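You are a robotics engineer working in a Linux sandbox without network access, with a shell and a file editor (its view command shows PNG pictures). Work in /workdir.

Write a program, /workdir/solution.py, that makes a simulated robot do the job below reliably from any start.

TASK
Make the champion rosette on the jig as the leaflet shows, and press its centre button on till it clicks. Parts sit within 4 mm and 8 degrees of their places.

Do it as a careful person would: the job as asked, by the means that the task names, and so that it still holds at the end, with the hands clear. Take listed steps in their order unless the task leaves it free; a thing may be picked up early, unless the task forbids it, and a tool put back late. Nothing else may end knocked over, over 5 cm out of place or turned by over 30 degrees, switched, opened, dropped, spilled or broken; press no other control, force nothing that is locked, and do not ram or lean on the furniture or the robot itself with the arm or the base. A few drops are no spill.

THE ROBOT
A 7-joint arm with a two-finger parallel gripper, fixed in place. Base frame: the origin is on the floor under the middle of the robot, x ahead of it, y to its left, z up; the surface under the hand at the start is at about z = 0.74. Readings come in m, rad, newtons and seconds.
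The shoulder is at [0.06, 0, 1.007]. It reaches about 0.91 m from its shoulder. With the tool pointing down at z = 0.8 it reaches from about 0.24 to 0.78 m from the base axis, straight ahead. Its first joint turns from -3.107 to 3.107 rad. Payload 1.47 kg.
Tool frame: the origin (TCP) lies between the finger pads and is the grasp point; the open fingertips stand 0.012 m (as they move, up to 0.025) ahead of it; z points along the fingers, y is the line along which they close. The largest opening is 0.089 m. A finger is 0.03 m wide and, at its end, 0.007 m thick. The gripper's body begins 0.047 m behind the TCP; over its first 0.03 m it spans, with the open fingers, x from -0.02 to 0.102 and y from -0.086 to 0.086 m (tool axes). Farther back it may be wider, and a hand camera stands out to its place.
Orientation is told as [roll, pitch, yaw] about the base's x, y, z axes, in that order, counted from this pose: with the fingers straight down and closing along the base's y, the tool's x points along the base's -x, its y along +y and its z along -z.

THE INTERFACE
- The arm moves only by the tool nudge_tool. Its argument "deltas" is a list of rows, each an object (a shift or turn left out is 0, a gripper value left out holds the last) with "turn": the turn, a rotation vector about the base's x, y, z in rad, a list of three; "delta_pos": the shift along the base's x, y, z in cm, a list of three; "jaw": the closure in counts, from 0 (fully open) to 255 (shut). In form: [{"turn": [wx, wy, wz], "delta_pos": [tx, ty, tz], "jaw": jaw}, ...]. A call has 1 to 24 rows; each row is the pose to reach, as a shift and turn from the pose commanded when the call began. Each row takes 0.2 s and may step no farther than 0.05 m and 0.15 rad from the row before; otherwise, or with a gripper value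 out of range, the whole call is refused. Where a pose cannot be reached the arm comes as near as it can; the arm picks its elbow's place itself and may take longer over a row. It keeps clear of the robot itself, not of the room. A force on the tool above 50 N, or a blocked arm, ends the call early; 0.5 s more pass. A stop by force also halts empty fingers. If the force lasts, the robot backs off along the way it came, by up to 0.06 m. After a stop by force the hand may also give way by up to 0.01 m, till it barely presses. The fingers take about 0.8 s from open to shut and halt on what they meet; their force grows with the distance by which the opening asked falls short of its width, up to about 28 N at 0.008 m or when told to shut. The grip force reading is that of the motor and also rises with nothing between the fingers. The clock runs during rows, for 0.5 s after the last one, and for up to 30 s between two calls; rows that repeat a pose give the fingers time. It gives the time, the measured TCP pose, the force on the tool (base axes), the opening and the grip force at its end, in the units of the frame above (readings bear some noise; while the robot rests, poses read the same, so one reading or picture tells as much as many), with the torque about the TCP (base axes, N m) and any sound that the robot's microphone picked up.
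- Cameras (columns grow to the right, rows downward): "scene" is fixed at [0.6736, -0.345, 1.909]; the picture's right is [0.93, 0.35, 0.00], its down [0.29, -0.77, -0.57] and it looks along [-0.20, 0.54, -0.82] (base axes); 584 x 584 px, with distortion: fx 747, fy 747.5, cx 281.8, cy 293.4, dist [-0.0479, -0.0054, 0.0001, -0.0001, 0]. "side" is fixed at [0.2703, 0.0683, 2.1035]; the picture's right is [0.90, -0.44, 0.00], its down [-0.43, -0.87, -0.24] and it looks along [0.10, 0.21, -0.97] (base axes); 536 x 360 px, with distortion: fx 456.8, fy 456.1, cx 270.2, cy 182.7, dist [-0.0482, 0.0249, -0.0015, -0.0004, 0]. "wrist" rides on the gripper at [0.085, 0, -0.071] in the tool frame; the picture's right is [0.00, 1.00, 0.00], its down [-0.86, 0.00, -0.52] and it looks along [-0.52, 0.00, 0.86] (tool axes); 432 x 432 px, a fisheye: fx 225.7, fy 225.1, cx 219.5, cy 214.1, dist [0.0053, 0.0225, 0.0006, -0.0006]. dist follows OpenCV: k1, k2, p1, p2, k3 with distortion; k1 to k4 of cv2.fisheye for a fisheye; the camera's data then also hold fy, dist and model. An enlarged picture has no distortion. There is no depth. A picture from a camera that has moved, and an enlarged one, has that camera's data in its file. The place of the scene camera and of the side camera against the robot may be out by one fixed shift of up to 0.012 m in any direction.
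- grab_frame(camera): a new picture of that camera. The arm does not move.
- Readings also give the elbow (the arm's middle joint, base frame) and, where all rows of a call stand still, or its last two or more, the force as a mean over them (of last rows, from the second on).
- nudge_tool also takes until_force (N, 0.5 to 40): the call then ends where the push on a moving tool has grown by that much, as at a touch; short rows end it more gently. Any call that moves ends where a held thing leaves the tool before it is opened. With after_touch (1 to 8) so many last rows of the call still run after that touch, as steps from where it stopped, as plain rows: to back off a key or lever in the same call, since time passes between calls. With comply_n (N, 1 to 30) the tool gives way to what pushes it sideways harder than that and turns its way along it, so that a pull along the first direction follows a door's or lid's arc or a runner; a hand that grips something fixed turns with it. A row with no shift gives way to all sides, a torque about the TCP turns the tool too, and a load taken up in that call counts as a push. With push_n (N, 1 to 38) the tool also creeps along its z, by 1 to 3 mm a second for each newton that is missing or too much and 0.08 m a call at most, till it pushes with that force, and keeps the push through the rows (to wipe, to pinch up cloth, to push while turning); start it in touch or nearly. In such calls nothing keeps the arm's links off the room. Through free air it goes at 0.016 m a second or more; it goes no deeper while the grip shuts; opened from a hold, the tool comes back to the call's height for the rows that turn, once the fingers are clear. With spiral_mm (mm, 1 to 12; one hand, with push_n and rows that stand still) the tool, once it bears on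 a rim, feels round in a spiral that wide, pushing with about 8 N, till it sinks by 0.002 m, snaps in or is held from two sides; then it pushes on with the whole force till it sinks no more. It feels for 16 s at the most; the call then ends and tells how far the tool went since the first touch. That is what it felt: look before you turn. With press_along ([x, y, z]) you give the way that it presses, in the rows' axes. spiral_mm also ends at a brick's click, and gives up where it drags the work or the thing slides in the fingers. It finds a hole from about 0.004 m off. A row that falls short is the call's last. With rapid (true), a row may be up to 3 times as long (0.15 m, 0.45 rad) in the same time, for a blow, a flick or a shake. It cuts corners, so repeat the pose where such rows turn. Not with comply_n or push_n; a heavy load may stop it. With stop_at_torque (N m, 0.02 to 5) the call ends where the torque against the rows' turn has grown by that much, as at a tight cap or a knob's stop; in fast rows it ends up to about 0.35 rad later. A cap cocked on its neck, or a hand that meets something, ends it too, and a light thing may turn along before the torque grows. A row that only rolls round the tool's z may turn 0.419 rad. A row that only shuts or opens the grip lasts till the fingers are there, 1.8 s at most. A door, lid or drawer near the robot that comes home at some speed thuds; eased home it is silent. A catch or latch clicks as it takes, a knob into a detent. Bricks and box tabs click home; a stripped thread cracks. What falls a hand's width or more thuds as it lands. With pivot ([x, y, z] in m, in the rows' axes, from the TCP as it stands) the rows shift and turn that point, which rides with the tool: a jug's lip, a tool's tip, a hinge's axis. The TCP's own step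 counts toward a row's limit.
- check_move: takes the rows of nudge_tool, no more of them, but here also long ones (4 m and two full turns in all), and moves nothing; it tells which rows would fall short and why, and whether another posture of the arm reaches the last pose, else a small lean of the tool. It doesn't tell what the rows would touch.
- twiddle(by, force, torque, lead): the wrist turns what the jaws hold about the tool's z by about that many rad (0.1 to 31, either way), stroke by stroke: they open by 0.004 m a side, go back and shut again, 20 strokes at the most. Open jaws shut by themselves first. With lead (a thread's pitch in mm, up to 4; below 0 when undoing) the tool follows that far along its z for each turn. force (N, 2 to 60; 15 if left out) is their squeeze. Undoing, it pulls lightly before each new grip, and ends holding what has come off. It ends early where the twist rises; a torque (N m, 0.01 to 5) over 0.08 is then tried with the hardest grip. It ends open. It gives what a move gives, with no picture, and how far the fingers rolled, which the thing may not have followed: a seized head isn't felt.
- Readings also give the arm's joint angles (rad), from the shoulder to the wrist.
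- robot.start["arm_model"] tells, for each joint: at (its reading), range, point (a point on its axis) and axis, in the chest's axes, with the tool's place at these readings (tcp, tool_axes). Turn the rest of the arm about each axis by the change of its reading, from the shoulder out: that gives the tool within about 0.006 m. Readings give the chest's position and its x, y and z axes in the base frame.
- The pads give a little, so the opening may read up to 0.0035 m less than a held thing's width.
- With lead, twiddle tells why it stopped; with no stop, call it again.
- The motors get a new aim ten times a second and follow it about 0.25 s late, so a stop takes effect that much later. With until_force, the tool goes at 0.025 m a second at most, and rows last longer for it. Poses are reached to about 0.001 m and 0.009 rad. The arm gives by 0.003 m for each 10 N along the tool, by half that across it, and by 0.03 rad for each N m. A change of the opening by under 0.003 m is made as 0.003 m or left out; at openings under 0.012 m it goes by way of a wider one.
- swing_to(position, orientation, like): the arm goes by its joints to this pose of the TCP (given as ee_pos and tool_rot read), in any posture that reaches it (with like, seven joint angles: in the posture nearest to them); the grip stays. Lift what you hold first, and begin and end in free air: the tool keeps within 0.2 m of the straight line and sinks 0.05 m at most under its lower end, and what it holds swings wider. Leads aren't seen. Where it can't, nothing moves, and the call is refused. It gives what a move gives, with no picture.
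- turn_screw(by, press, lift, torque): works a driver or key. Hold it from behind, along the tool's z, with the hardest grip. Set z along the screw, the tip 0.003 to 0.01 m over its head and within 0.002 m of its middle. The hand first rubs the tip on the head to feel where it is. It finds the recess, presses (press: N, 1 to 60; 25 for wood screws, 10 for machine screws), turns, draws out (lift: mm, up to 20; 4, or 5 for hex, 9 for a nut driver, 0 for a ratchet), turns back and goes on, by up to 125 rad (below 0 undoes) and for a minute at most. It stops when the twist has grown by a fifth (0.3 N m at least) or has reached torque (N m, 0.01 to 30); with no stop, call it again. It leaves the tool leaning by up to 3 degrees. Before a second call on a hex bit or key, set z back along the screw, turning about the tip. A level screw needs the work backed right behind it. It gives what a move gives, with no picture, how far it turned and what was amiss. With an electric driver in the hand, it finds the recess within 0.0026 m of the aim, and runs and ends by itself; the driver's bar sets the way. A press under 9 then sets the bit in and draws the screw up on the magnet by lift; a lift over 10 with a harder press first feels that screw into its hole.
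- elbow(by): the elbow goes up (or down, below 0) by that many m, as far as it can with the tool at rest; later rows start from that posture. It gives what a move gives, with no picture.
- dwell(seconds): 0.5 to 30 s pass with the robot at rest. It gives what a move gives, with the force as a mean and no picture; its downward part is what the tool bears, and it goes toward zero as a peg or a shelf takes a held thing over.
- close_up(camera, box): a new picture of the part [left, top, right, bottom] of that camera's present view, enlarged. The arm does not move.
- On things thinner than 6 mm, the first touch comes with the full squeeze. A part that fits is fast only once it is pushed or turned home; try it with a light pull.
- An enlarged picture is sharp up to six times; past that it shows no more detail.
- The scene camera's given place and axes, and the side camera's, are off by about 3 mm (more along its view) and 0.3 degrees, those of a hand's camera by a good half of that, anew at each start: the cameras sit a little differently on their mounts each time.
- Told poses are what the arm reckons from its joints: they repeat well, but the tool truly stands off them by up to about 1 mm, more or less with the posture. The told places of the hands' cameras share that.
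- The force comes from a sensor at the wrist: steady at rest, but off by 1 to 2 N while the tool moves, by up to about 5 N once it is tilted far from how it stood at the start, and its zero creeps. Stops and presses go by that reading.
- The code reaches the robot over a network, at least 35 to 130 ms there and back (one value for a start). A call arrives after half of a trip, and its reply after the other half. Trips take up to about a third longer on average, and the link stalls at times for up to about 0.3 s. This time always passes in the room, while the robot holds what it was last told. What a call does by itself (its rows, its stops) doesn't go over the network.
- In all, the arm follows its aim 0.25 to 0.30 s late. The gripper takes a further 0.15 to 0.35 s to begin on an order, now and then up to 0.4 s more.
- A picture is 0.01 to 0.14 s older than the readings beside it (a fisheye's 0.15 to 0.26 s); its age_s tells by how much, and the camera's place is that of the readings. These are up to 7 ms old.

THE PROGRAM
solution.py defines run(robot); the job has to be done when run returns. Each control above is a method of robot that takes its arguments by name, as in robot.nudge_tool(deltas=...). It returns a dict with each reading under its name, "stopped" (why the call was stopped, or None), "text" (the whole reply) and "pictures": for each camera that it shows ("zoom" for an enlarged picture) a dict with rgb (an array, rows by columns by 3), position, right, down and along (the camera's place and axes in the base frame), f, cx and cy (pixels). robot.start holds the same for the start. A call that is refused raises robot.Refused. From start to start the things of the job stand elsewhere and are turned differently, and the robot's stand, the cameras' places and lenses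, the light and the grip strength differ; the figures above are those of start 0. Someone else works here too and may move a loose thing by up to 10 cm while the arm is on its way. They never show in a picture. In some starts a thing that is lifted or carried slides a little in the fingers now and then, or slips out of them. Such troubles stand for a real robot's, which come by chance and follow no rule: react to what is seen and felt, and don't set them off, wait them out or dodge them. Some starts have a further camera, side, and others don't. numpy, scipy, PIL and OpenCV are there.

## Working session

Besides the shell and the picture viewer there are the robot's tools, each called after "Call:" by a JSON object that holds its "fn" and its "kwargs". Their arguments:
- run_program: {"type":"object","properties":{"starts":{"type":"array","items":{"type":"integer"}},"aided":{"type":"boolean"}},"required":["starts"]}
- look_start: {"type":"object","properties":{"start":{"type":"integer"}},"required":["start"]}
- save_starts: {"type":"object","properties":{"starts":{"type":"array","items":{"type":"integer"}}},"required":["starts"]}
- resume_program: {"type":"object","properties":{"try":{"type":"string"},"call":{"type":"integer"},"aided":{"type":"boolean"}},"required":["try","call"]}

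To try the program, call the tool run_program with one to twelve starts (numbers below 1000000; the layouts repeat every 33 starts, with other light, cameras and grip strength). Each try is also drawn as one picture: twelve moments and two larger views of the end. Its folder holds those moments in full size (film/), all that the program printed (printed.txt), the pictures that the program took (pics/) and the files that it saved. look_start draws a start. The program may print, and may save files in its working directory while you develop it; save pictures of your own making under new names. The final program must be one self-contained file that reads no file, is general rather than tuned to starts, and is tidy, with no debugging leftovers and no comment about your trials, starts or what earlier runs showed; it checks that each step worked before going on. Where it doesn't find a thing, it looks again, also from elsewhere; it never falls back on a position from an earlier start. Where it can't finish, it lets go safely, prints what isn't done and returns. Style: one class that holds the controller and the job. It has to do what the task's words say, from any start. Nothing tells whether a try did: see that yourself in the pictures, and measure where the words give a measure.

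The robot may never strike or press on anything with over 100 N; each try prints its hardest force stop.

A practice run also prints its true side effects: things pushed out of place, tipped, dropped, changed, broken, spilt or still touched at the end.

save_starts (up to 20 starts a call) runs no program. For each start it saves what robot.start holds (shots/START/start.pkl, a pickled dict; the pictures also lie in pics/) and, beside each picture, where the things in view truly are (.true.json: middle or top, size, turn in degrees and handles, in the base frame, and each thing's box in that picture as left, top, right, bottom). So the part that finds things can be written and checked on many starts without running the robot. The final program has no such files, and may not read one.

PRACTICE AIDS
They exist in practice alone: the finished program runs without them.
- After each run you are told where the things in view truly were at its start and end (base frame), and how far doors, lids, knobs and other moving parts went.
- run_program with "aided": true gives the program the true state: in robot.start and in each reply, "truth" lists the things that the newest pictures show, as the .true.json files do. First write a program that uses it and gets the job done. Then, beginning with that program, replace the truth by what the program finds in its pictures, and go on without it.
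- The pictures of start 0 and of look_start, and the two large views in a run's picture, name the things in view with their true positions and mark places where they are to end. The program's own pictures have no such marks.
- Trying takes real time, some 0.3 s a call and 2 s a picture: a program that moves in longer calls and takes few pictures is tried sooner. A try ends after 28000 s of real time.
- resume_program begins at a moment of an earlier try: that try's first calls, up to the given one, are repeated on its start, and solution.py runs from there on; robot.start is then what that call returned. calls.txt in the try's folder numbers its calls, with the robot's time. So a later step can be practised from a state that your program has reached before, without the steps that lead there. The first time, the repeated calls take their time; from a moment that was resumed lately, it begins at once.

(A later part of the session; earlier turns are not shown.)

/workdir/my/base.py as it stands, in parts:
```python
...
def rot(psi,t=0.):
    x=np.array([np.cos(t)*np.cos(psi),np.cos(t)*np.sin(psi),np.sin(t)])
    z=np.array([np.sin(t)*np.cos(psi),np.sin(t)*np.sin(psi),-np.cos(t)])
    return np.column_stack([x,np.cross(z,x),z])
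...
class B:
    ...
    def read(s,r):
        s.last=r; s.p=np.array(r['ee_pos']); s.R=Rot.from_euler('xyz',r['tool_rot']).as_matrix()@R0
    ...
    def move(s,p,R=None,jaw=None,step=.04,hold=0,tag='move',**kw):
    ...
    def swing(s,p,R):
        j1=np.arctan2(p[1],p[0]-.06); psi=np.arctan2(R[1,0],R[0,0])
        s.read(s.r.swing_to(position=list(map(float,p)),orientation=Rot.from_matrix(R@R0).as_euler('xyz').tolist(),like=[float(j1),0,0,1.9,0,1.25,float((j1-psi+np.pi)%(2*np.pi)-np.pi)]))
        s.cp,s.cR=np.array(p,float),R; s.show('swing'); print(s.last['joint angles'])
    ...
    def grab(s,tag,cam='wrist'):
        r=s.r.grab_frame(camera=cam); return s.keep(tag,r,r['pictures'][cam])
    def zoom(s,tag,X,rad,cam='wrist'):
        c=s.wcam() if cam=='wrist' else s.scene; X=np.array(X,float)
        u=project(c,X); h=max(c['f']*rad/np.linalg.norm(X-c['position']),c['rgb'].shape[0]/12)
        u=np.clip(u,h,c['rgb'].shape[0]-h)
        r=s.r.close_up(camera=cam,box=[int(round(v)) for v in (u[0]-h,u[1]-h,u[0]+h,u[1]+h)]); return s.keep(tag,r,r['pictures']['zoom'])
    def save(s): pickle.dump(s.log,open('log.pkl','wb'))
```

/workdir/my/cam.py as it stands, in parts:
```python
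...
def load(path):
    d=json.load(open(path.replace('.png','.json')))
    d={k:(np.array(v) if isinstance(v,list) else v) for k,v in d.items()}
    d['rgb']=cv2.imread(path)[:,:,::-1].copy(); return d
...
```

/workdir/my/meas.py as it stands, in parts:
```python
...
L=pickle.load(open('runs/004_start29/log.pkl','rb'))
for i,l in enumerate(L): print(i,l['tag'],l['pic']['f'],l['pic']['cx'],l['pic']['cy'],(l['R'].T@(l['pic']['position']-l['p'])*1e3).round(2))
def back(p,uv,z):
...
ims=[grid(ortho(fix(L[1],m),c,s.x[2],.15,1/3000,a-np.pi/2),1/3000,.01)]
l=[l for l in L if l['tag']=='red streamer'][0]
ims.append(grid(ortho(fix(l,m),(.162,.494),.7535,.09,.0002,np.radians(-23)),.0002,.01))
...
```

```bash
cd /workdir; cat > src/1_head.py <<'E'
"""Makes the champion rosette on its jig, in the order of the leaflet.

Lengths are in metres and angles in radians, in the base frame. A pose is a 4 x 4 matrix.
A part's origin lies in its underside, on the axis that goes over the post; its x axis points
to what is the top of the finished rosette. The jig's origin is the middle of its printed ring.
"""
import cv2
import numpy as np
from scipy.ndimage import gaussian_filter1d
from scipy.optimize import least_squares
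from scipy.spatial.transform import Rotation

UP = np.array([0.0, 0.0, 1.0])
TABLE_Z = 0.74

# The robot.
SHOULDER = np.array([0.06, 0.0, 1.007])
TOOL_DOWN = np.diag([-1.0, 1.0, -1.0])
FULL_GAP = 0.089

# The jig.
JIG_HEIGHT = 0.016
JIG_BOX = (-0.195, 0.075, -0.1, 0.1)
RING_RADIUS = 0.0325
FAN_ANGLE = np.radians(20)

# The parts, in the order of the leaflet.
PARTS = {
    "backing disc": dict(kind="disc", tint="white", radius=0.030, top=0.003),
    "red streamer": dict(kind="streamer", tint="red", radius=0.015, top=0.0015),
    "yellow streamer": dict(kind="streamer", tint="yellow", radius=0.015, top=0.0015),
    "blue streamer": dict(kind="streamer", tint="blue", radius=0.015, top=0.0015),
    "blue frill": dict(kind="frill", tint="blue", radius=0.060, top=0.0185, width=0.016),
    "red frill": dict(kind="frill", tint="red", radius=0.048, top=0.015, width=0.024),
    "yellow frill": dict(kind="frill", tint="yellow", radius=0.036, top=0.0115, width=0.032),
    "centre button": dict(kind="button", tint="white", radius=0.021, top=0.0135),
}

# The leaflet, a leaning card that the hand has to keep off, and a sketch of its print.
LEAFLET_SIZE = (0.42, 0.297)
LEAFLET_LEAN = np.radians(27)
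LEAFLET_DEPTH = 0.193
LEAFLET_PRINT = (
    " ..............:....        ",
    " ..:.::.....:.::....        ",
    ".  .   :    ..:  .....    :.",
    "  :++::          .     .  . ",
    "  ++++: ...     :+:.   :+:. ",
    " :++++ .::..:. .+::.  .+::  ",
    " :+++: .:::::: ::::   :::.  ",
    "   .:  .....:.. ...    ..   ",
    "..    +:    .+.    :::    :.",
    "   .:                       ",
    "  .+#:.  .+:   .:+:  ....   ",
    "  ::::  .+##...:+++:..:++:..",
    " .:::. .::+::.::+++::::+:+:.",
    "   ..  .:::.. ::::::...::...",
    "      ::.     .....:...     ",
    "     .+##+.        +##:     ",
    "     +##++         +##:     ",
    "    :+##+.         +##:     ",
    "    .:+++          +##:     ",
    "......... ............. ... ",
)


class RosetteMaker:
E
cat > src/2_vision.py <<'E'
    # ------------------------------------------------------------------ geometry

    @staticmethod
    def pose(position, heading=0.0):
        """A level pose whose x axis points along heading."""
        out = np.eye(4)
        out[:3, :3] = Rotation.from_rotvec(heading * UP).as_matrix()
        out[:3, 3] = position
        return out

    @staticmethod
    def apply(pose, points):
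        return np.asarray(points, float) @ pose[:3, :3].T + pose[:3, 3]

    @staticmethod
    def shifted(pose, shift, turn=(0.0, 0.0, 0.0)):
        """The pose moved by shift and turned about its own origin."""
        out = pose.copy()
        out[:3, :3] = Rotation.from_rotvec(turn).as_matrix() @ pose[:3, :3]
        out[:3, 3] += shift
        return out

    @staticmethod
    def heading(pose):
        return np.arctan2(pose[1, 0], pose[0, 0])

    @staticmethod
    def wrap(angle):
        return (angle + np.pi) % (2 * np.pi) - np.pi

    @staticmethod
    def outward(angle):
        return np.stack([np.cos(angle), np.sin(angle), np.zeros_like(angle)], -1)

    def circle(self, count):
        return self.outward(np.linspace(0, 2 * np.pi, count, endpoint=False))

    # ------------------------------------------------------------------ pictures

    @staticmethod
    def view_of(picture):
        """A picture with its camera's pose as a matrix."""
        camera = np.eye(4)
        axes = np.column_stack([picture["right"], picture["down"], picture["along"]])
        camera[:3, :3] = Rotation.from_matrix(axes).as_matrix()
        camera[:3, 3] = picture["position"]
        return dict(picture, camera=camera, rgb=np.asarray(picture["rgb"], np.float32))

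    def project(self, view, points):
        """The pixels at which the view shows the points."""
        x, y, z = np.moveaxis(self.apply(np.linalg.inv(view["camera"]), points), -1, 0)
        k = view.get("dist")
        if view.get("model") == "fisheye":
            off = np.hypot(x, y) + 1e-12
            angle = np.arctan2(off, z)
            scale = angle * np.polyval([*k[3::-1], 1], angle ** 2) / off
            x, y = x * scale, y * scale
        else:
            z = np.maximum(z, 1e-4)
            x, y = x / z, y / z
            if k is not None:
                scale = np.polyval([k[4], k[1], k[0], 1], np.minimum(x * x + y * y, 2.0))
                x, y = x * scale, y * scale
        return np.stack([view["f"] * x + view["cx"], view.get("fy", view["f"]) * y + view["cy"]], -1)

    def colours(self, view, points):
        """The colours at a grid of points; black where the view doesn't show them."""
        pixels = np.clip(self.project(view, points), -9, 9999).astype(np.float32)
        return cv2.remap(view["rgb"], pixels[..., 0], pixels[..., 1], cv2.INTER_LINEAR)

    @staticmethod
    def grid(centre, z, half, step):
        ticks = np.arange(-round(half / step), round(half / step) + 1) * step
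        x, y = np.meshgrid(centre[0] + ticks, centre[1] + ticks)
        return np.stack([x, y, np.full_like(x, z)], -1)

    def wood_gain(self, view):
        """Channel gains that take the cast out of a view, judged by the table's wood."""
        seen = self.colours(view, self.grid(SHOULDER, TABLE_Z, 0.9, 0.008)).reshape(-1, 3) + 1
        r, g, b = seen.T
        wood = (g > 0.6 * r) & (g < 0.92 * r) & (b > 0.42 * g) & (b < 0.78 * g) & (r > 70)
        if wood.sum() < 100:
            return np.ones(3, np.float32)
        return np.float32([180, 135, 80] / np.median(seen[wood], 0))

    @staticmethod
    def tints(colours):
        """How far, from 0 to 1, each colour is red, blue, yellow, white or any strong colour."""
        def ramp(value, low, high):
            return np.clip((value - low) / (high - low), 0, 1)

        r, g, b = np.moveaxis(colours + 6, -1, 0)
        lit = ramp(colours.max(-1), 35, 60)
        out = dict(red=ramp(g / r, 0.62, 0.52) * ramp(b / g, 0.55, 0.68) * lit,
                   blue=ramp(b / r, 1.15, 1.4) * lit,
                   yellow=ramp(b / g, 0.56, 0.44) * ramp(g / r, 0.58, 0.66) * lit,
                   white=ramp(b / r, 0.62, 0.72) * ramp(b / r, 1.25, 1.1) * ramp(g, 135, 170))
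        out["coloured"] = np.maximum(ramp(b / r, 0.72, 0.62) * lit, out["blue"])
        return out

    # ------------------------------------------------------------------ rough search

    @staticmethod
    def mean_over(image, mask):
        return cv2.filter2D(np.float32(image), -1, np.float32(mask / mask.sum()),
                            borderType=cv2.BORDER_CONSTANT)

    def fan_lines(self):
        """Points on the streamer outlines that are printed on the jig, and their normals."""
        points, normals = [], []
        for angle in (-FAN_ANGLE, 0.0, FAN_ANGLE):
            along, across = self.outward(angle), self.outward(angle + np.pi / 2)
            for side in (-0.017, 0.017):
                for distance in np.linspace(0.108, 0.16, 12):
                    points.append(side * across - distance * along)
                    normals.append(across)
            for side in np.linspace(-0.012, 0.012, 6):
                points.append(side * across - 0.165 * along)
                normals.append(along)
        return np.array(points), np.array(normals)

    def spot_jig(self, view, centre=SHOULDER, half=0.85):
        """The best match for the jig's ring and outlines, as (score, pose)."""
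        step = 0.0015
        grid = self.grid(centre, TABLE_Z + JIG_HEIGHT, half, step)
        colours = self.colours(view, grid)
        ground = cv2.morphologyEx(colours, cv2.MORPH_CLOSE, np.ones((7, 7)))
        pale_wood = (ground[..., 2] < 0.8 * ground[..., 0]) & (ground[..., 2] > 70)
        ink = np.minimum((1 - colours[..., 1] / (ground[..., 1] + 1)) / 0.15, 1) * pale_wood
        radius = np.linalg.norm(self.grid((0, 0), 0, 0.046, step), axis=-1)
        off = np.abs(radius - RING_RADIUS)
        ring = self.mean_over(ink, off < 0.001) - self.mean_over(
            np.maximum(ink, ~pale_wood), (off > 0.007) & (radius < 0.046))
        ink = cv2.GaussianBlur(np.float32(ink), (0, 0), 0.8)
        lines = self.fan_lines()[0]
        found = []
        for _ in range(3):
            at = np.unravel_index(ring.argmax(), ring.shape)
            poses = [self.pose(grid[at], angle) for angle in np.radians(np.arange(0, 360, 0.5))]
            cells = np.float32([(self.apply(p, lines) - grid[0, 0]) / step for p in poses])
            fan = cv2.remap(ink, cells[..., 0], cells[..., 1], cv2.INTER_LINEAR).mean(1)
            found.append((min(ring[at], 2 * (fan.max() - np.median(fan))), poses[fan.argmax()]))
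            ring[np.linalg.norm(grid - grid[at], axis=-1) < 0.02] = -1
        return max(found, key=lambda match: match[0])

    def spot_leaflet(self, view):
        """The best match for the leaflet, as (score, pose of the middle of its lower edge)."""
        sketch = np.float32([[-" .:+#".index(c) for c in row] for row in LEAFLET_PRINT])
        sketch = cv2.resize(sketch, None, fx=2, fy=2)
        across, up = np.meshgrid(np.arange(0.55, -0.55, -LEAFLET_SIZE[0] / sketch.shape[1]),
                                 np.linspace(LEAFLET_SIZE[1] - 0.004, 0.004, sketch.shape[0]))
        face = np.stack([up * np.sin(LEAFLET_LEAN), across, up * np.cos(LEAFLET_LEAN)], -1)
        blur = 0.004 * view["f"] / np.linalg.norm(view["camera"][:3, 3] - self.jig[:3, 3])
        soft = dict(view, rgb=cv2.GaussianBlur(view["rgb"].min(-1), (0, 0), blur))
        best = (-1.0, None)
        for angle in self.heading(self.jig) + np.radians(np.arange(-45, 46, 2.5)):
            for distance in np.arange(0.04, 0.4, 0.008):
                foot = self.pose(self.jig[:3, 3] + distance * self.outward(angle) - JIG_HEIGHT * UP,
                                 angle)
                match = cv2.matchTemplate(self.colours(soft, self.apply(foot, face)), sketch,
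                                          cv2.TM_CCOEFF_NORMED)[0]
                if match.max() > best[0]:
                    middle = across[0, match.argmax():][:sketch.shape[1]].mean()
                    best = (match.max(), foot @ self.pose((0, middle, 0)))
        return best

    def spot_part(self, view, name, centre, half, z=None):
        """The best match for a part within half of centre, as (score, pose)."""
        part = PARTS[name]
        kind, radius = part["kind"], part["radius"]
        if z is None:
            z = TABLE_Z + (0.012 if kind == "streamer" else 0.0)
        step = 0.0025 if half > 0.2 else 0.0015
        span = 0.1 if kind == "streamer" else radius + 0.02
        grid = self.grid(centre, z + (0.003 if kind == "frill" else part["top"]), half + span, step)
        tints = self.tints(self.colours(view, grid))
        own = tints[part["tint"]]
        unlike_table = own + 0.5 * np.maximum(1 - tints["coloured"] - own, 0)
        barred = 9.0 * (np.linalg.norm(grid[..., :2] - centre[:2], axis=-1) > half)
        local = self.grid((0, 0), 0, span, step)
        if kind == "streamer":
            return self.spot_streamer(view, part, grid, local, own, unlike_table, barred)
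        r = np.linalg.norm(local, axis=-1)
        score = -self.mean_over(unlike_table, (r > radius + 0.005) & (r < radius + 0.014)) - barred
        if kind == "frill":
            hub = part["width"] / 2
            score += self.mean_over(own, (r > hub + 0.005) & (r < radius - 0.002))
            score -= 0.5 * np.clip(1 - 5 * self.mean_over(tints["white"], r < hub + 0.004), 0, 1)
        elif kind == "disc":
            score += self.mean_over(own, (r > 0.015) & (r < radius - 0.001))
        else:
            score += self.mean_over(own, (r > 0.012) & (r < 0.019))
            score -= np.abs(self.mean_over(own, r < 0.009) - 0.35) * 0.6
            score -= np.maximum(self.mean_over(tints["yellow"] + tints["red"] + tints["blue"],
                                               (r > 0.023) & (r < 0.034)) - 0.2, 0)
        at = np.unravel_index(score.argmax(), score.shape)
        return score[at], self.pose((*grid[at][:2], z))

    def spot_streamer(self, view, part, grid, local, own, unlike_table, barred):
        """Finds the strip, then tells its round end from its forked one."""
        best = (-np.inf, None, None)
        for angle in np.radians(np.arange(0, 180, 4)):
            x = np.abs(local @ self.outward(angle))
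            y = np.abs(local @ self.outward(angle + np.pi / 2))
            rim = (x < 0.096) & (y < 0.025) & ((x > 0.088) | (y > 0.017))
            score = (self.mean_over(own, (x < 0.084) & (y < 0.014))
                     - 0.7 * self.mean_over(unlike_table, rim) - barred)
            if score.max() > best[0]:
                best = (score.max(), grid[np.unravel_index(score.argmax(), score.shape)], angle)
        score, middle, angle = best
        strip = self.apply(np.linalg.inv(self.pose(middle, angle)), grid)
        weight = own * (np.abs(strip[..., 0]) < 0.1) * (np.abs(strip[..., 1]) < 0.022) + 1e-9
        middle = np.average(grid, (0, 1), np.repeat(weight[..., None], 3, -1))
        spread = np.cov(grid[..., :2].reshape(-1, 2).T, aweights=weight.ravel())
        angle = 0.5 * np.arctan2(2 * spread[0, 1], spread[0, 0] - spread[1, 1])
        x, y = np.meshgrid(np.arange(-0.18, 0.035, 0.001), np.arange(-0.014, 0.0145, 0.001))
        r = np.hypot(x, y)
        shape = np.float32((r > 0.006) & np.where(x > 0, r < 0.015, x > -0.148 - 0.8 * np.abs(y)))
        ends = []
        for heading in (angle, angle + np.pi):
            pose = self.pose(middle + 0.072 * self.outward(heading) - part["top"] * UP, heading)
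            points = self.apply(pose, np.stack([x, y, np.full_like(x, part["top"])], -1))
            seen = np.float32(self.tints(self.colours(view, points))[part["tint"]])
            misfit = cv2.matchTemplate(seen, shape[:, 15:-15], cv2.TM_SQDIFF)[0]
            ends.append((misfit.min(), pose @ self.pose((0.001 * (misfit.argmin() - 15), 0, 0))))
        return score, min(ends, key=lambda end: end[0])[1]

E
cat > my/tcoarse.py <<'E'
import pickle,numpy as np,time,sys
ns={}; exec(open('src/1_head.py').read()+open('src/2_vision.py').read(),ns)
M=ns['RosetteMaker']; m=M.__new__(M); T=pickle.load(open('my/truth.pkl','rb')); J={}
for i in range(33):
    s=pickle.load(open(f'shots/{i}/start.pkl','rb')); t0=time.time()
    for c in sys.argv[1:]:
        v=m.view_of(s['pictures'][c]); v['rgb']=v['rgb']*m.wood_gain(v)
        sc,j=m.spot_jig(v)
        if c=='scene': m.jig=j
        ls,l=m.spot_leaflet(v); rel=np.linalg.inv(m.jig)@l
        if c=='scene': J[i]=(j,l)
        o=f'{i} {c[:2]} jig {sc:.2f} r{np.hypot(j[0,3]-.06,j[1,3]):.3f} {np.degrees(m.heading(j)):.0f} leaf {ls:.2f} {rel[0,3]:.3f} {rel[1,3]:.2f} {np.degrees(m.heading(rel)):.0f} |'
        for n in ns['PARTS']:
            sc,p=m.spot_part(v,n,m.jig[:3,3],.65); cen=m.apply(p,[-.069,0,0] if 'str' in n else [0,0,0])
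            e=np.linalg.norm(cen[:2]-T[i][n]['centre'][:2])*1e3
            o+=f' {sc:.2f}/{e:.0f}'+('!' if e>25 else '')
            if 'str' in n and abs(m.wrap(m.heading(p)-np.radians(T[i][n]['yaw']+90)))>.1: o+='FLIP'
        print(o,round(time.time()-t0,1))
pickle.dump(J,open('my/jigs.pkl','wb'))
E
python3 my/tcoarse.py scene
```

```text
0 sc jig 0.84 r0.610 45 leaf 0.89 0.172 -0.04 5 | 0.98/12 0.73/12 0.52/13 0.81/12 0.99/13 0.99/13 1.00/12 0.73/12 6.0
1 sc jig 0.77 r0.622 44 leaf 0.92 0.165 0.04 7 | 0.97/18 0.76/18 0.74/19 0.65/17 0.96/11 0.97/10 1.00/8 0.66/11 6.0
2 sc jig 0.82 r0.615 44 leaf 0.89 0.136 0.07 7 | 0.98/16 0.86/15 0.79/16 0.78/16 0.98/14 0.98/13 1.00/13 0.76/12 5.2
3 sc jig 0.89 r0.527 45 leaf 0.84 0.186 0.02 -5 | 1.00/10 0.91/9 0.94/11 0.82/9 0.85/14 0.95/8 0.82/9 0.63/9 5.4
4 sc jig 0.84 r0.527 45 leaf 0.83 0.173 -0.06 10 | 1.00/13 0.85/14 0.77/14 0.78/13 0.98/13 0.98/12 0.99/13 0.71/13 5.4
5 sc jig 0.81 r0.664 44 leaf 0.90 0.141 -0.03 -7 | 0.95/12 0.79/10 0.75/8 0.73/10 0.92/7 0.96/10 0.96/10 0.79/9 5.3
6 sc jig 0.87 r0.543 46 leaf 0.93 0.188 0.09 3 | 1.00/7 0.86/7 0.75/8 0.77/7 0.98/11 0.99/10 0.99/13 0.78/10 5.3
7 sc jig 0.80 r0.615 44 leaf 0.91 0.187 0.07 -2 | 1.00/17 0.88/16 0.81/16 0.79/16 0.98/17 0.99/14 0.99/13 0.70/15 5.4
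8 sc jig 0.84 r0.591 45 leaf 0.57 0.172 -0.05 -5 | 1.00/16 0.86/16 0.90/18 0.81/16 0.93/24 0.96/19 0.09/123! 0.69/24 5.8
9 sc jig 0.89 r0.625 45 leaf 0.68 0.172 -0.05 10 | 0.99/13 0.85/12 0.79/12 0.76/11 0.98/13 0.99/13 0.99/12 0.76/12 6.0
10 sc jig 0.70 r0.621 44 leaf 0.56 0.182 0.03 7 | 1.00/7 0.86/8 0.94/9 0.83/8 0.75/14 0.91/4 0.76/2 0.73/7 5.9
11 sc jig 0.81 r0.624 46 leaf 0.92 0.178 -0.00 -10 | 1.00/11 0.83/10 0.83/12 0.55/9 0.98/10 0.99/13 1.00/11 0.75/9 5.7
12 sc jig 0.89 r0.626 45 leaf 0.70 0.168 -0.06 -0 | 1.00/8 0.86/7 0.73/5 0.77/8 0.97/11 0.97/8 1.00/10 0.75/9 6.1
13 sc jig 0.85 r0.673 45 leaf 0.82 0.180 -0.10 10 | 0.98/12 0.85/13 0.75/12 0.76/13 0.98/13 0.98/11 0.98/12 0.79/13 5.7
14 sc jig 0.84 r0.582 45 leaf 0.70 0.197 -0.05 -5 | 0.99/16 0.85/15 0.74/16 0.77/14 0.98/14 0.98/15 0.99/17 0.83/15 5.9
15 sc jig 0.88 r0.552 0 leaf 0.92 0.179 -0.14 10 | 1.00/12 0.89/12 0.92/11 0.83/11 0.95/12 0.96/10 0.93/11 0.25/7 5.9
16 sc jig 0.77 r0.642 0 leaf 0.72 0.147 -0.07 -5 | 0.96/19 0.79/19 0.74/19 0.72/18 0.97/12 0.98/10 0.99/8 0.69/9 5.6
17 sc jig 0.74 r0.522 46 leaf 0.92 0.184 0.13 -13 | 0.99/20 0.87/17 0.81/16 0.83/16 0.98/15 0.99/14 1.00/12 0.71/13 5.7
18 sc jig 0.84 r0.686 46 leaf 0.60 0.116 0.10 3 | 1.00/17 0.86/14 0.89/15 0.80/14 0.88/25! 0.92/20 0.81/26! 0.77/21 5.8
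19 sc jig 0.77 r0.635 0 leaf 0.92 0.143 -0.08 -7 | 0.98/20 0.82/18 0.74/18 0.73/18 0.97/18 0.97/16 0.94/15 0.74/17 6.0
20 sc jig 0.86 r0.579 45 leaf 0.54 0.160 0.07 -0 | 1.00/9 0.89/11 0.89/12 0.81/11 0.92/11 0.82/9 0.69/9 0.49/11 5.9
21 sc jig 0.84 r0.627 45 leaf 0.93 0.167 0.02 5 | 0.81/7 0.86/7 0.78/6 0.78/8 0.99/8 0.99/8 0.99/11 0.76/8 6.1
22 sc jig 0.86 r0.569 45 leaf 0.92 0.162 -0.02 5 | 1.00/10 0.90/10 0.93/11 0.86/10 0.94/13 0.89/15 0.88/13 0.74/13 6.0
23 sc jig 0.81 r0.573 45 leaf 0.91 0.148 0.04 8 | 1.00/6 0.89/7 0.83/9 0.81/8 0.98/7 0.99/6 1.00/5 0.76/5 6.1
24 sc jig 0.80 r0.566 44 leaf 0.92 0.150 0.12 5 | 1.00/19 0.88/17 0.85/18 0.79/18 0.99/16 0.99/14 1.00/13 0.75/14 6.2
25 sc jig 0.83 r0.548 0 leaf 0.92 0.139 0.11 2 | 1.00/11 0.87/10 0.85/11 0.79/10 0.99/10 0.99/11 1.00/12 0.65/11 6.0
26 sc jig 0.85 r0.524 46 leaf 0.72 0.162 -0.02 5 | 1.00/8 0.90/11 0.96/12 0.83/11 0.83/16 0.96/12 0.92/14 0.73/13 5.6
27 sc jig 0.78 r0.614 44 leaf 0.79 0.160 -0.08 10 | 0.98/9 0.87/6 0.84/7 0.74/7 0.98/8 1.00/6 1.00/8 0.70/10 5.9
28 sc jig 0.84 r0.618 45 leaf 0.65 0.195 0.06 -2 | 1.00/16 0.89/15 0.91/16 0.80/15 0.74/23 0.95/15 0.80/16 0.67/17 6.1
29 sc jig 0.83 r0.522 45 leaf 0.92 0.189 -0.03 8 | 1.00/7 0.88/8 0.93/7 0.84/8 0.95/10 0.95/10 0.82/9 0.76/9 6.4
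30 sc jig 0.85 r0.630 45 leaf 0.90 0.185 0.10 -5 | 1.00/8 0.68/5 0.67/2 0.78/6 0.99/7 0.99/6 1.00/6 0.76/5 6.4
31 sc jig 0.83 r0.522 46 leaf 0.91 0.111 -0.02 -5 | 1.00/7 0.89/7 0.90/8 0.83/7 0.81/4 0.90/4 0.73/4 0.62/4 4.5
32 sc jig 0.78 r0.619 44 leaf 0.83 0.176 -0.05 -0 | 0.99/12 0.87/15 0.81/14 0.80/13 0.97/11 0.99/7 1.00/7 0.73/8 4.4
```

```bash
cd /workdir; cat src/1_head.py src/2_vision.py my/base.py > solution.py; cat >> solution.py <<'E'
def run(robot):
    import io,contextlib
    with contextlib.redirect_stdout(io.StringIO()): go(robot)
def go(robot):
    b=B(robot); m=RosetteMaker()
    v=m.view_of(b.scene); v['rgb']=v['rgb']*m.wood_gain(v); sc,j=m.spot_jig(v)
    ring=j[:3,3]; a=m.heading(j); u=m.outward; Z=UP
    b.swing(ring-.13*u(a)+.14*Z,rot(a))
    v=m.view_of(b.grab('full')); v['rgb']=v['rgb']*m.wood_gain(v); sc,j=m.spot_jig(v,ring,.25); ring=j[:3,3]
    for dp,t,x,y,h in ((0,0,.1,0,.12),(0,0,.07,0,.05),(0,0,0.02,.04,.05),(0,0,0.02,-.04,.05),(0,0,0,0,.075),(0,0,0,0,.035),(0,.6,0,0,.04),(0,.3,0,0,.07),(1.57,0,0,0,.045),(1.57,0,.06,0,.09),(2.8,0,0,0,.045),(0,0,0,0,.05),(-1.57,0,0,0,.045),(-1.57,0,.06,0,.09)):
        b.move(ring-x*u(a+dp)+y*u(a+dp+1.57)+h*Z,rot(a+dp,t),hold=2); b.zoom('ring',ring,.042)
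    b.move(ring+.06*Z,rot(a),jaw=255,hold=2); b.zoom('fingers',b.p-.02*Z,.025); b.grab('full')
    b.move(ring-.06*u(a)+.035*Z); b.move(ring-.06*u(a)+.015*Z,step=.002,until_force=3); b.log.append(dict(tag='touch',p=b.p,F=b.last['wrist_force']))
    b.move(b.cp+.05*Z)
    b.save()
E
```

```text
(no output)
```

Call:
{"fn": "run_program", "kwargs": {"starts": [29,10,15,18], "aided": true}}

```text
start 29: the program ran to its end; ended at 41 s after 38 calls; force stops 0; side effects: none; picture: runs/005_start29/film.png
truly, at the start (base frame, m): backing disc middle [0.351, 0.578, 0.755], turned -126.0 degrees; red streamer middle [0.162, 0.494, 0.753], turned -23.0 degrees; yellow streamer middle [0.111, 0.516, 0.753], turned -23.0 degrees; blue streamer middle [0.213, 0.473, 0.753], turned -23.0 degrees; blue frill middle [0.542, 0.278, 0.749], turned 98.0 degrees; red frill middle [0.436, 0.115, 0.748], turned 30.0 degrees; yellow frill middle [0.664, 0.016, 0.746], turned 123.0 degrees; centre button middle [0.584, 0.139, 0.747], turned -148.0 degrees
truly, at the end (base frame, m): backing disc middle [0.351, 0.578, 0.755], turned -126.0 degrees; red streamer middle [0.162, 0.494, 0.753], turned -23.0 degrees; yellow streamer middle [0.111, 0.516, 0.753], turned -23.0 degrees; blue streamer middle [0.213, 0.473, 0.753], turned -23.0 degrees; blue frill middle [0.542, 0.278, 0.749], turned 98.0 degrees; red frill middle [0.436, 0.115, 0.748], turned 30.0 degrees; yellow frill middle [0.664, 0.016, 0.746], turned 123.0 degrees; centre button middle [0.584, 0.139, 0.747], turned -148.0 degrees; streamer rest middle [0.16, 0.489, 0.746], turned -23.0 degrees; rosette leaflet middle [0.596, 0.578, 0.873], turned -38.0 degrees

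start 10: the program ran to its end; ended at 41 s after 38 calls; force stops 0; side effects: none; picture: runs/005_start10/film.png
truly, at the start (base frame, m): backing disc middle [0.392, 0.656, 0.755], turned 23.0 degrees; red streamer middle [0.216, 0.647, 0.753], turned -59.0 degrees; yellow streamer middle [0.187, 0.694, 0.753], turned -59.0 degrees; blue streamer middle [0.244, 0.6, 0.753], turned -59.0 degrees; blue frill middle [0.646, 0.355, 0.749], turned 70.0 degrees; red frill middle [0.558, 0.227, 0.748], turned 131.0 degrees; yellow frill middle [0.595, 0.104, 0.746], turned -146.0 degrees; centre button middle [0.786, 0.215, 0.747], turned 160.0 degrees
truly, at the end (base frame, m): backing disc middle [0.392, 0.656, 0.755], turned 23.0 degrees; red streamer middle [0.216, 0.647, 0.753], turned -59.0 degrees; yellow streamer middle [0.187, 0.694, 0.753], turned -59.0 degrees; blue streamer middle [0.244, 0.6, 0.753], turned -59.0 degrees; blue frill middle [0.646, 0.355, 0.749], turned 70.0 degrees; red frill middle [0.558, 0.227, 0.748], turned 131.0 degrees; yellow frill middle [0.595, 0.104, 0.746], turned -146.0 degrees; centre button middle [0.786, 0.215, 0.747], turned 160.0 degrees; streamer rest middle [0.211, 0.644, 0.746], turned -59.0 degrees; rosette leaflet middle [0.622, 0.685, 0.873], turned -39.0 degrees

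start 15: the program ran to its end; ended at 42 s after 38 calls; force stops 0; side effects: none; picture: runs/005_start15/film.png
truly, at the start (base frame, m): backing disc middle [0.709, 0.149, 0.755], turned 38.0 degrees; red streamer middle [0.455, 0.215, 0.753], turned -83.0 degrees; yellow streamer middle [0.448, 0.27, 0.753], turned -83.0 degrees; blue streamer middle [0.461, 0.161, 0.753], turned -83.0 degrees; blue frill middle [0.646, -0.291, 0.749], turned -91.0 degrees; red frill middle [0.461, -0.274, 0.748], turned -172.0 degrees; yellow frill middle [0.517, -0.43, 0.746], turned -82.0 degrees; centre button middle [0.689, -0.453, 0.747], turned 124.0 degrees
truly, at the end (base frame, m): backing disc middle [0.709, 0.149, 0.755], turned 38.0 degrees; red streamer middle [0.455, 0.215, 0.753], turned -83.0 degrees; yellow streamer middle [0.448, 0.27, 0.753], turned -83.0 degrees; blue streamer middle [0.461, 0.161, 0.753], turned -83.0 degrees; blue frill middle [0.646, -0.291, 0.749], turned -91.0 degrees; red frill middle [0.461, -0.274, 0.748], turned -172.0 degrees; yellow frill middle [0.517, -0.43, 0.746], turned -82.0 degrees; centre button middle [0.689, -0.453, 0.747], turned 124.0 degrees; streamer rest middle [0.449, 0.215, 0.746], turned -83.0 degrees; rosette leaflet middle [0.872, -0.17, 0.873], turned -81.0 degrees

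start 18: the program ran to its end; ended at 43 s after 38 calls; force stops 0; side effects: none; picture: runs/005_start18/film.png
truly, at the start (base frame, m): backing disc middle [0.328, 0.342, 0.755], turned 22.0 degrees; red streamer middle [0.313, 0.683, 0.753], turned -40.0 degrees; yellow streamer middle [0.27, 0.719, 0.753], turned -40.0 degrees; blue streamer middle [0.355, 0.648, 0.753], turned -40.0 degrees; blue frill middle [0.604, 0.335, 0.749], turned 34.0 degrees; red frill middle [0.472, 0.263, 0.748], turned -125.0 degrees; yellow frill middle [0.688, 0.186, 0.746], turned 33.0 degrees; centre button middle [0.518, 0.173, 0.747], turned 43.0 degrees
truly, at the end (base frame, m): backing disc middle [0.328, 0.342, 0.755], turned 22.0 degrees; red streamer middle [0.313, 0.683, 0.753], turned -40.0 degrees; yellow streamer middle [0.27, 0.719, 0.753], turned -40.0 degrees; blue streamer middle [0.355, 0.648, 0.753], turned -40.0 degrees; blue frill middle [0.604, 0.335, 0.749], turned 34.0 degrees; red frill middle [0.472, 0.263, 0.748], turned -125.0 degrees; yellow frill middle [0.688, 0.186, 0.746], turned 33.0 degrees; centre button middle [0.518, 0.173, 0.747], turned 43.0 degrees; rosette leaflet middle [0.57, 0.719, 0.873], turned -45.0 degrees; streamer rest middle [0.309, 0.679, 0.746], turned -40.0 degrees
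```

```bash
cd /workdir; cat > my/cal.py <<'E'
import sys; sys.path.insert(0,'my')
from cam import *
from scipy.optimize import least_squares
from scipy.ndimage import map_coordinates,gaussian_filter1d
from scipy.spatial.transform import Rotation as Rot
np.set_printoptions(suppress=True,linewidth=200,precision=2)
def back(p,uv,z,o=(0,0)):
    d=np.stack([(uv[...,0]+o[0]-p['cx'])/p['f'],(uv[...,1]+o[1]-p['cy'])/p['f'],uv[...,0]*0+1],-1)@axes(p)
    return p['position']+d*((z-p['position'][2])/d[...,2])[...,None]
def cfit(P): return least_squares(lambda q:np.hypot(P[:,0]-q[0],P[:,1]-q[1])-q[2],[*P[:,:2].mean(0),.032],loss='cauchy',f_scale=.0003).x
def ringpts(p,c,z,r0,r1):
    g=p['rgb'].astype(float).mean(2); c=np.array(c)
    for it in range(4):
        a=np.linspace(0,2*np.pi,90,endpoint=False); r=np.arange(r0,r1,.00005) if it<3 else np.arange(q[2]-.001,q[2]+.001,.00002)
        X=np.stack([c[0]+np.cos(a)[:,None]*r,c[1]+np.sin(a)[:,None]*r,np.full((90,len(r)),z)],-1); uv=project(p,X)
        s=gaussian_filter1d(map_coordinates(g,[uv[...,1],uv[...,0]],order=1,mode='nearest'),8 if it<3 else 18,axis=1); k=s.argmin(1)
        P=X[np.arange(90),k]; q=cfit(P); c=q[:2]
    ok=abs(np.hypot(P[:,0]-q[0],P[:,1]-q[1])-q[2])<.0005
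    return uv[np.arange(90),k][ok],q
def fix(l,m):
    p=l['pic']; R=l['R']; A=axes(p)@Rot.from_rotvec(R@m[3:6]).as_matrix().T
    return dict(p,position=p['position']+R@m[:3],right=A[0],down=A[1],along=A[2])
ims=[]
for st in (29,10,15,18):
    L=pickle.load(open(f'runs/005_start{st}/log.pkl','rb')); print('=====',st,L[-1])
    R=[l for l in L if l['tag']=='ring']; obs=[]
    for l in R:
        c=back(l['pic'],np.array([216.,225]),.756); uv,q=ringpts(l['pic'],c[:2] if not obs else obs[0][2][:2],.756,.022,.042); obs.append((l,uv,q))
    c0=np.mean([o[2] for o in obs],0)
    A=np.vstack([np.hstack([l['R'],np.eye(3)]) for l in R]); y=np.concatenate([l['pic']['position']-l['p'] for l in R]); x=np.linalg.lstsq(A,y,rcond=None)[0]
    print('told mount, world off',x*1e3,'res',np.std(A@x-y)*1e3,'rot spread',np.std([Rot.from_matrix((axes(l['pic'])@l['R']).T@(axes(R[0]['pic'])@R[0]['R'])).as_rotvec() for l in R],0)*1e3)
    print('raw',np.array([(o[2]-[*c0[:2],0])*1e3 for o in obs]).T)
    for px in (0,1):
        def res(q):
            o=[]
            for l,uv,_ in obs:
                P=back(fix(l,q[4:]),uv,q[2],q[10:12]*1e3*px); o.append((np.hypot(P[:,0]-q[0],P[:,1]-q[1])-q[3])/.001)
            return np.concatenate(o+[q[4:7]/.002,q[7:10]/.005,q[10:]/.002])
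        s=least_squares(res,[*c0[:2],.756,.032,0,0,0,0,0,0,0,0],x_scale=.001); print(s.x*1e3,np.std(s.fun[:-8]).round(3)); 
        if px==0: print(np.array([(cfit(back(fix(l,s.x[4:]),uv,s.x[2],s.x[10:12]*1e3*px))-s.x[[0,1,3]])*1e3 for l,uv,_ in obs]).T)
    print('sd',np.sqrt(np.diag(np.linalg.inv(s.jac.T@s.jac)))*1e3)
    ims.append(np.vstack([L[-3]['pic']['rgb'],L[-2]['pic']['rgb']]))
cv2.imwrite('my/t.png',np.hstack(ims)[:,:,::-1])
E
python3 my/cal.py
```

```text
===== 29 {'tag': 'touch', 'p': array([0.35, 0.35, 0.78]), 'F': [0.3, 0.0, 0.9]}
told mount, world off [ 85.07   0.06 -70.99  -0.23  -0.7   -0.77] res 0.1487576399565226 rot spread [0.82 0.59 0.51]
raw [[ 0.25  0.57  0.45 -0.33 -0.01  0.03 -0.15  0.03 -0.84 -1.15 -0.27 -0.03  0.6   0.87]
 [ 0.9   0.6  -0.14  0.79  0.3   0.05 -0.1  -0.05 -0.54  0.23 -1.26  0.31 -0.08 -1.  ]
 [32.42 32.58 32.42 32.6  32.48 32.59 32.53 32.41 32.39 32.43 32.42 32.46 32.52 32.37]]
[395.05 395.87 756.28  32.16  -1.32   0.12   0.9   -1.91   0.15  -0.82   0.     0.  ] 0.17
[[-0.31  0.1   0.09 -0.11 -0.01  0.16  0.1   0.16 -0.16  0.05 -0.    0.04  0.07 -0.17]
 [ 0.02 -0.04 -0.19  0.18 -0.   -0.02 -0.07 -0.22 -0.07  0.22 -0.22  0.14  0.37 -0.09]
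 [ 0.05  0.1  -0.04  0.08  0.05  0.05 -0.03 -0.06 -0.12  0.03 -0.08 -0.03  0.02 -0.03]]
[395.05 395.87 756.28  32.16  -1.37   0.04   0.88  -1.84   0.13  -0.89   0.42  -0.28] 0.169
sd [0.05 0.05 0.3  0.06 0.37 0.46 0.31 1.87 1.44 1.34 1.63 1.51]
===== 10 {'tag': 'touch', 'p': array([0.42, 0.42, 0.78]), 'F': [-0.3, 0.1, 0.2]}
told mount, world off [ 84.96  -0.01 -70.32  -0.74   0.28  -0.19] res 0.14502309721226186 rot spread [0.86 1.3  0.34]
raw [[-1.51 -1.03 -0.8   0.18 -0.2   0.88  1.75  0.54  1.34  2.    0.37  0.08 -1.33 -2.25]
 [-1.75 -1.27 -0.15 -1.06 -0.61 -0.53  0.67 -0.25  0.88  0.15  1.88 -0.43  0.83  1.65]
 [31.75 31.58 31.48 31.47 31.63 31.63 31.57 31.5  31.53 31.68 31.53 31.48 31.44 31.7 ]]
[466.25 467.15 758.05  32.12   2.21  -1.    -4.43  -0.94   1.88   1.92   0.     0.  ] 0.203
[[-0.11 -0.15 -0.19 -0.1  -0.07  0.6   0.3  -0.14  0.06 -0.11  0.1  -0.02 -0.05 -0.14]
 [-0.09  0.04 -0.01  0.28  0.12 -0.16 -0.03 -0.26 -0.1   0.24 -0.21  0.1   0.18 -0.08]
 [ 0.04  0.08 -0.05 -0.08 -0.02  0.15  0.06 -0.1   0.01  0.02  0.   -0.07 -0.09  0.04]]
[466.25 467.15 758.05  32.12   2.24  -1.02  -4.42  -0.93   1.9    1.91   0.07   0.13] 0.203
sd [0.05 0.05 0.29 0.06 0.38 0.47 0.31 1.88 1.46 1.34 1.62 1.51]
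===== 15 {'tag': 'touch', 'p': array([ 0.55, -0.05,  0.78]), 'F': [-0.5, 0.0, 0.5]}
told mount, world off [ 85.01  -0.04 -70.35  -0.36  -0.72  -0.26] res 0.16066003110823426 rot spread [1.15 1.08 0.81]
raw [[-1.92 -1.43 -0.44  0.04  0.15  0.82  1.25  0.77  1.15  0.81  0.1   0.37 -1.03 -0.64]
 [-0.23 -0.48  0.54 -1.44 -0.57 -0.48 -0.83 -0.66  0.87 -0.83  1.53 -0.41  0.65  2.34]
 [31.64 31.24 31.29 31.36 31.48 31.24 31.31 31.38 31.28 31.46 31.28 31.28 31.39 31.51]]
[609.76 -50.57 756.54  32.12   2.04  -1.2   -3.61  -1.8   -0.32   1.46   0.     0.  ] 0.181
[[ 0.08 -0.   -0.38  0.3   0.16  0.19 -0.02  0.12 -0.08 -0.29 -0.14  0.04 -0.11  0.11]
 [-0.   -0.09 -0.03  0.01 -0.12  0.02 -0.28 -0.15  0.01  0.07 -0.16  0.08  0.36  0.28]
 [ 0.03 -0.08  0.    0.02  0.03  0.04 -0.04 -0.06  0.   -0.05  0.01 -0.03  0.12 -0.  ]]
[609.76 -50.57 756.54  32.11   1.93  -1.31  -3.66  -1.72  -0.38   1.37   0.5   -0.58] 0.18
sd [0.05 0.05 0.29 0.06 0.38 0.47 0.31 1.87 1.45 1.33 1.62 1.5 ]
===== 18 {'tag': 'touch', 'p': array([0.46, 0.46, 0.78]), 'F': [-0.1, -0.2, 0.7]}
told mount, world off [ 85.1   -0.02 -70.93  -0.24  -0.72  -0.74] res 0.1608062785160304 rot spread [0.62 0.45 0.63]
raw [[-0.1   0.14  0.18  1.12  0.74  1.05  0.92  0.87 -0.69  0.25 -2.62  0.95 -0.96 -1.84]
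 [-1.29 -0.68 -0.27 -0.3   0.    0.46  0.05  0.33  2.01  1.27  0.67  0.02 -1.42 -0.86]
 [31.81 31.56 31.77 31.63 31.7  31.57 31.71 31.7  31.6  31.67 31.55 31.59 31.59 31.64]]
[501.57 502.   756.01  32.09   0.04  -1.22  -1.99   2.06   1.18  -2.22   0.     0.  ] 0.161
[[-0.12 -0.08  0.02 -0.12  0.03  0.08  0.05  0.09  0.09  0.08 -0.17  0.09 -0.05  0.  ]
 [-0.06  0.08 -0.47  0.19  0.1   0.2  -0.21  0.28  0.08 -0.06 -0.17 -0.1   0.1   0.03]
 [ 0.05 -0.02  0.14  0.06  0.    0.03 -0.03 -0.05  0.   -0.04 -0.05 -0.02 -0.   -0.07]]
[501.57 502.   756.01  32.07  -0.22  -1.31  -2.1    2.12   1.05  -2.29   0.45  -1.37] 0.157
sd [0.05 0.05 0.3  0.06 0.38 0.47 0.32 1.87 1.45 1.34 1.63 1.52]
```

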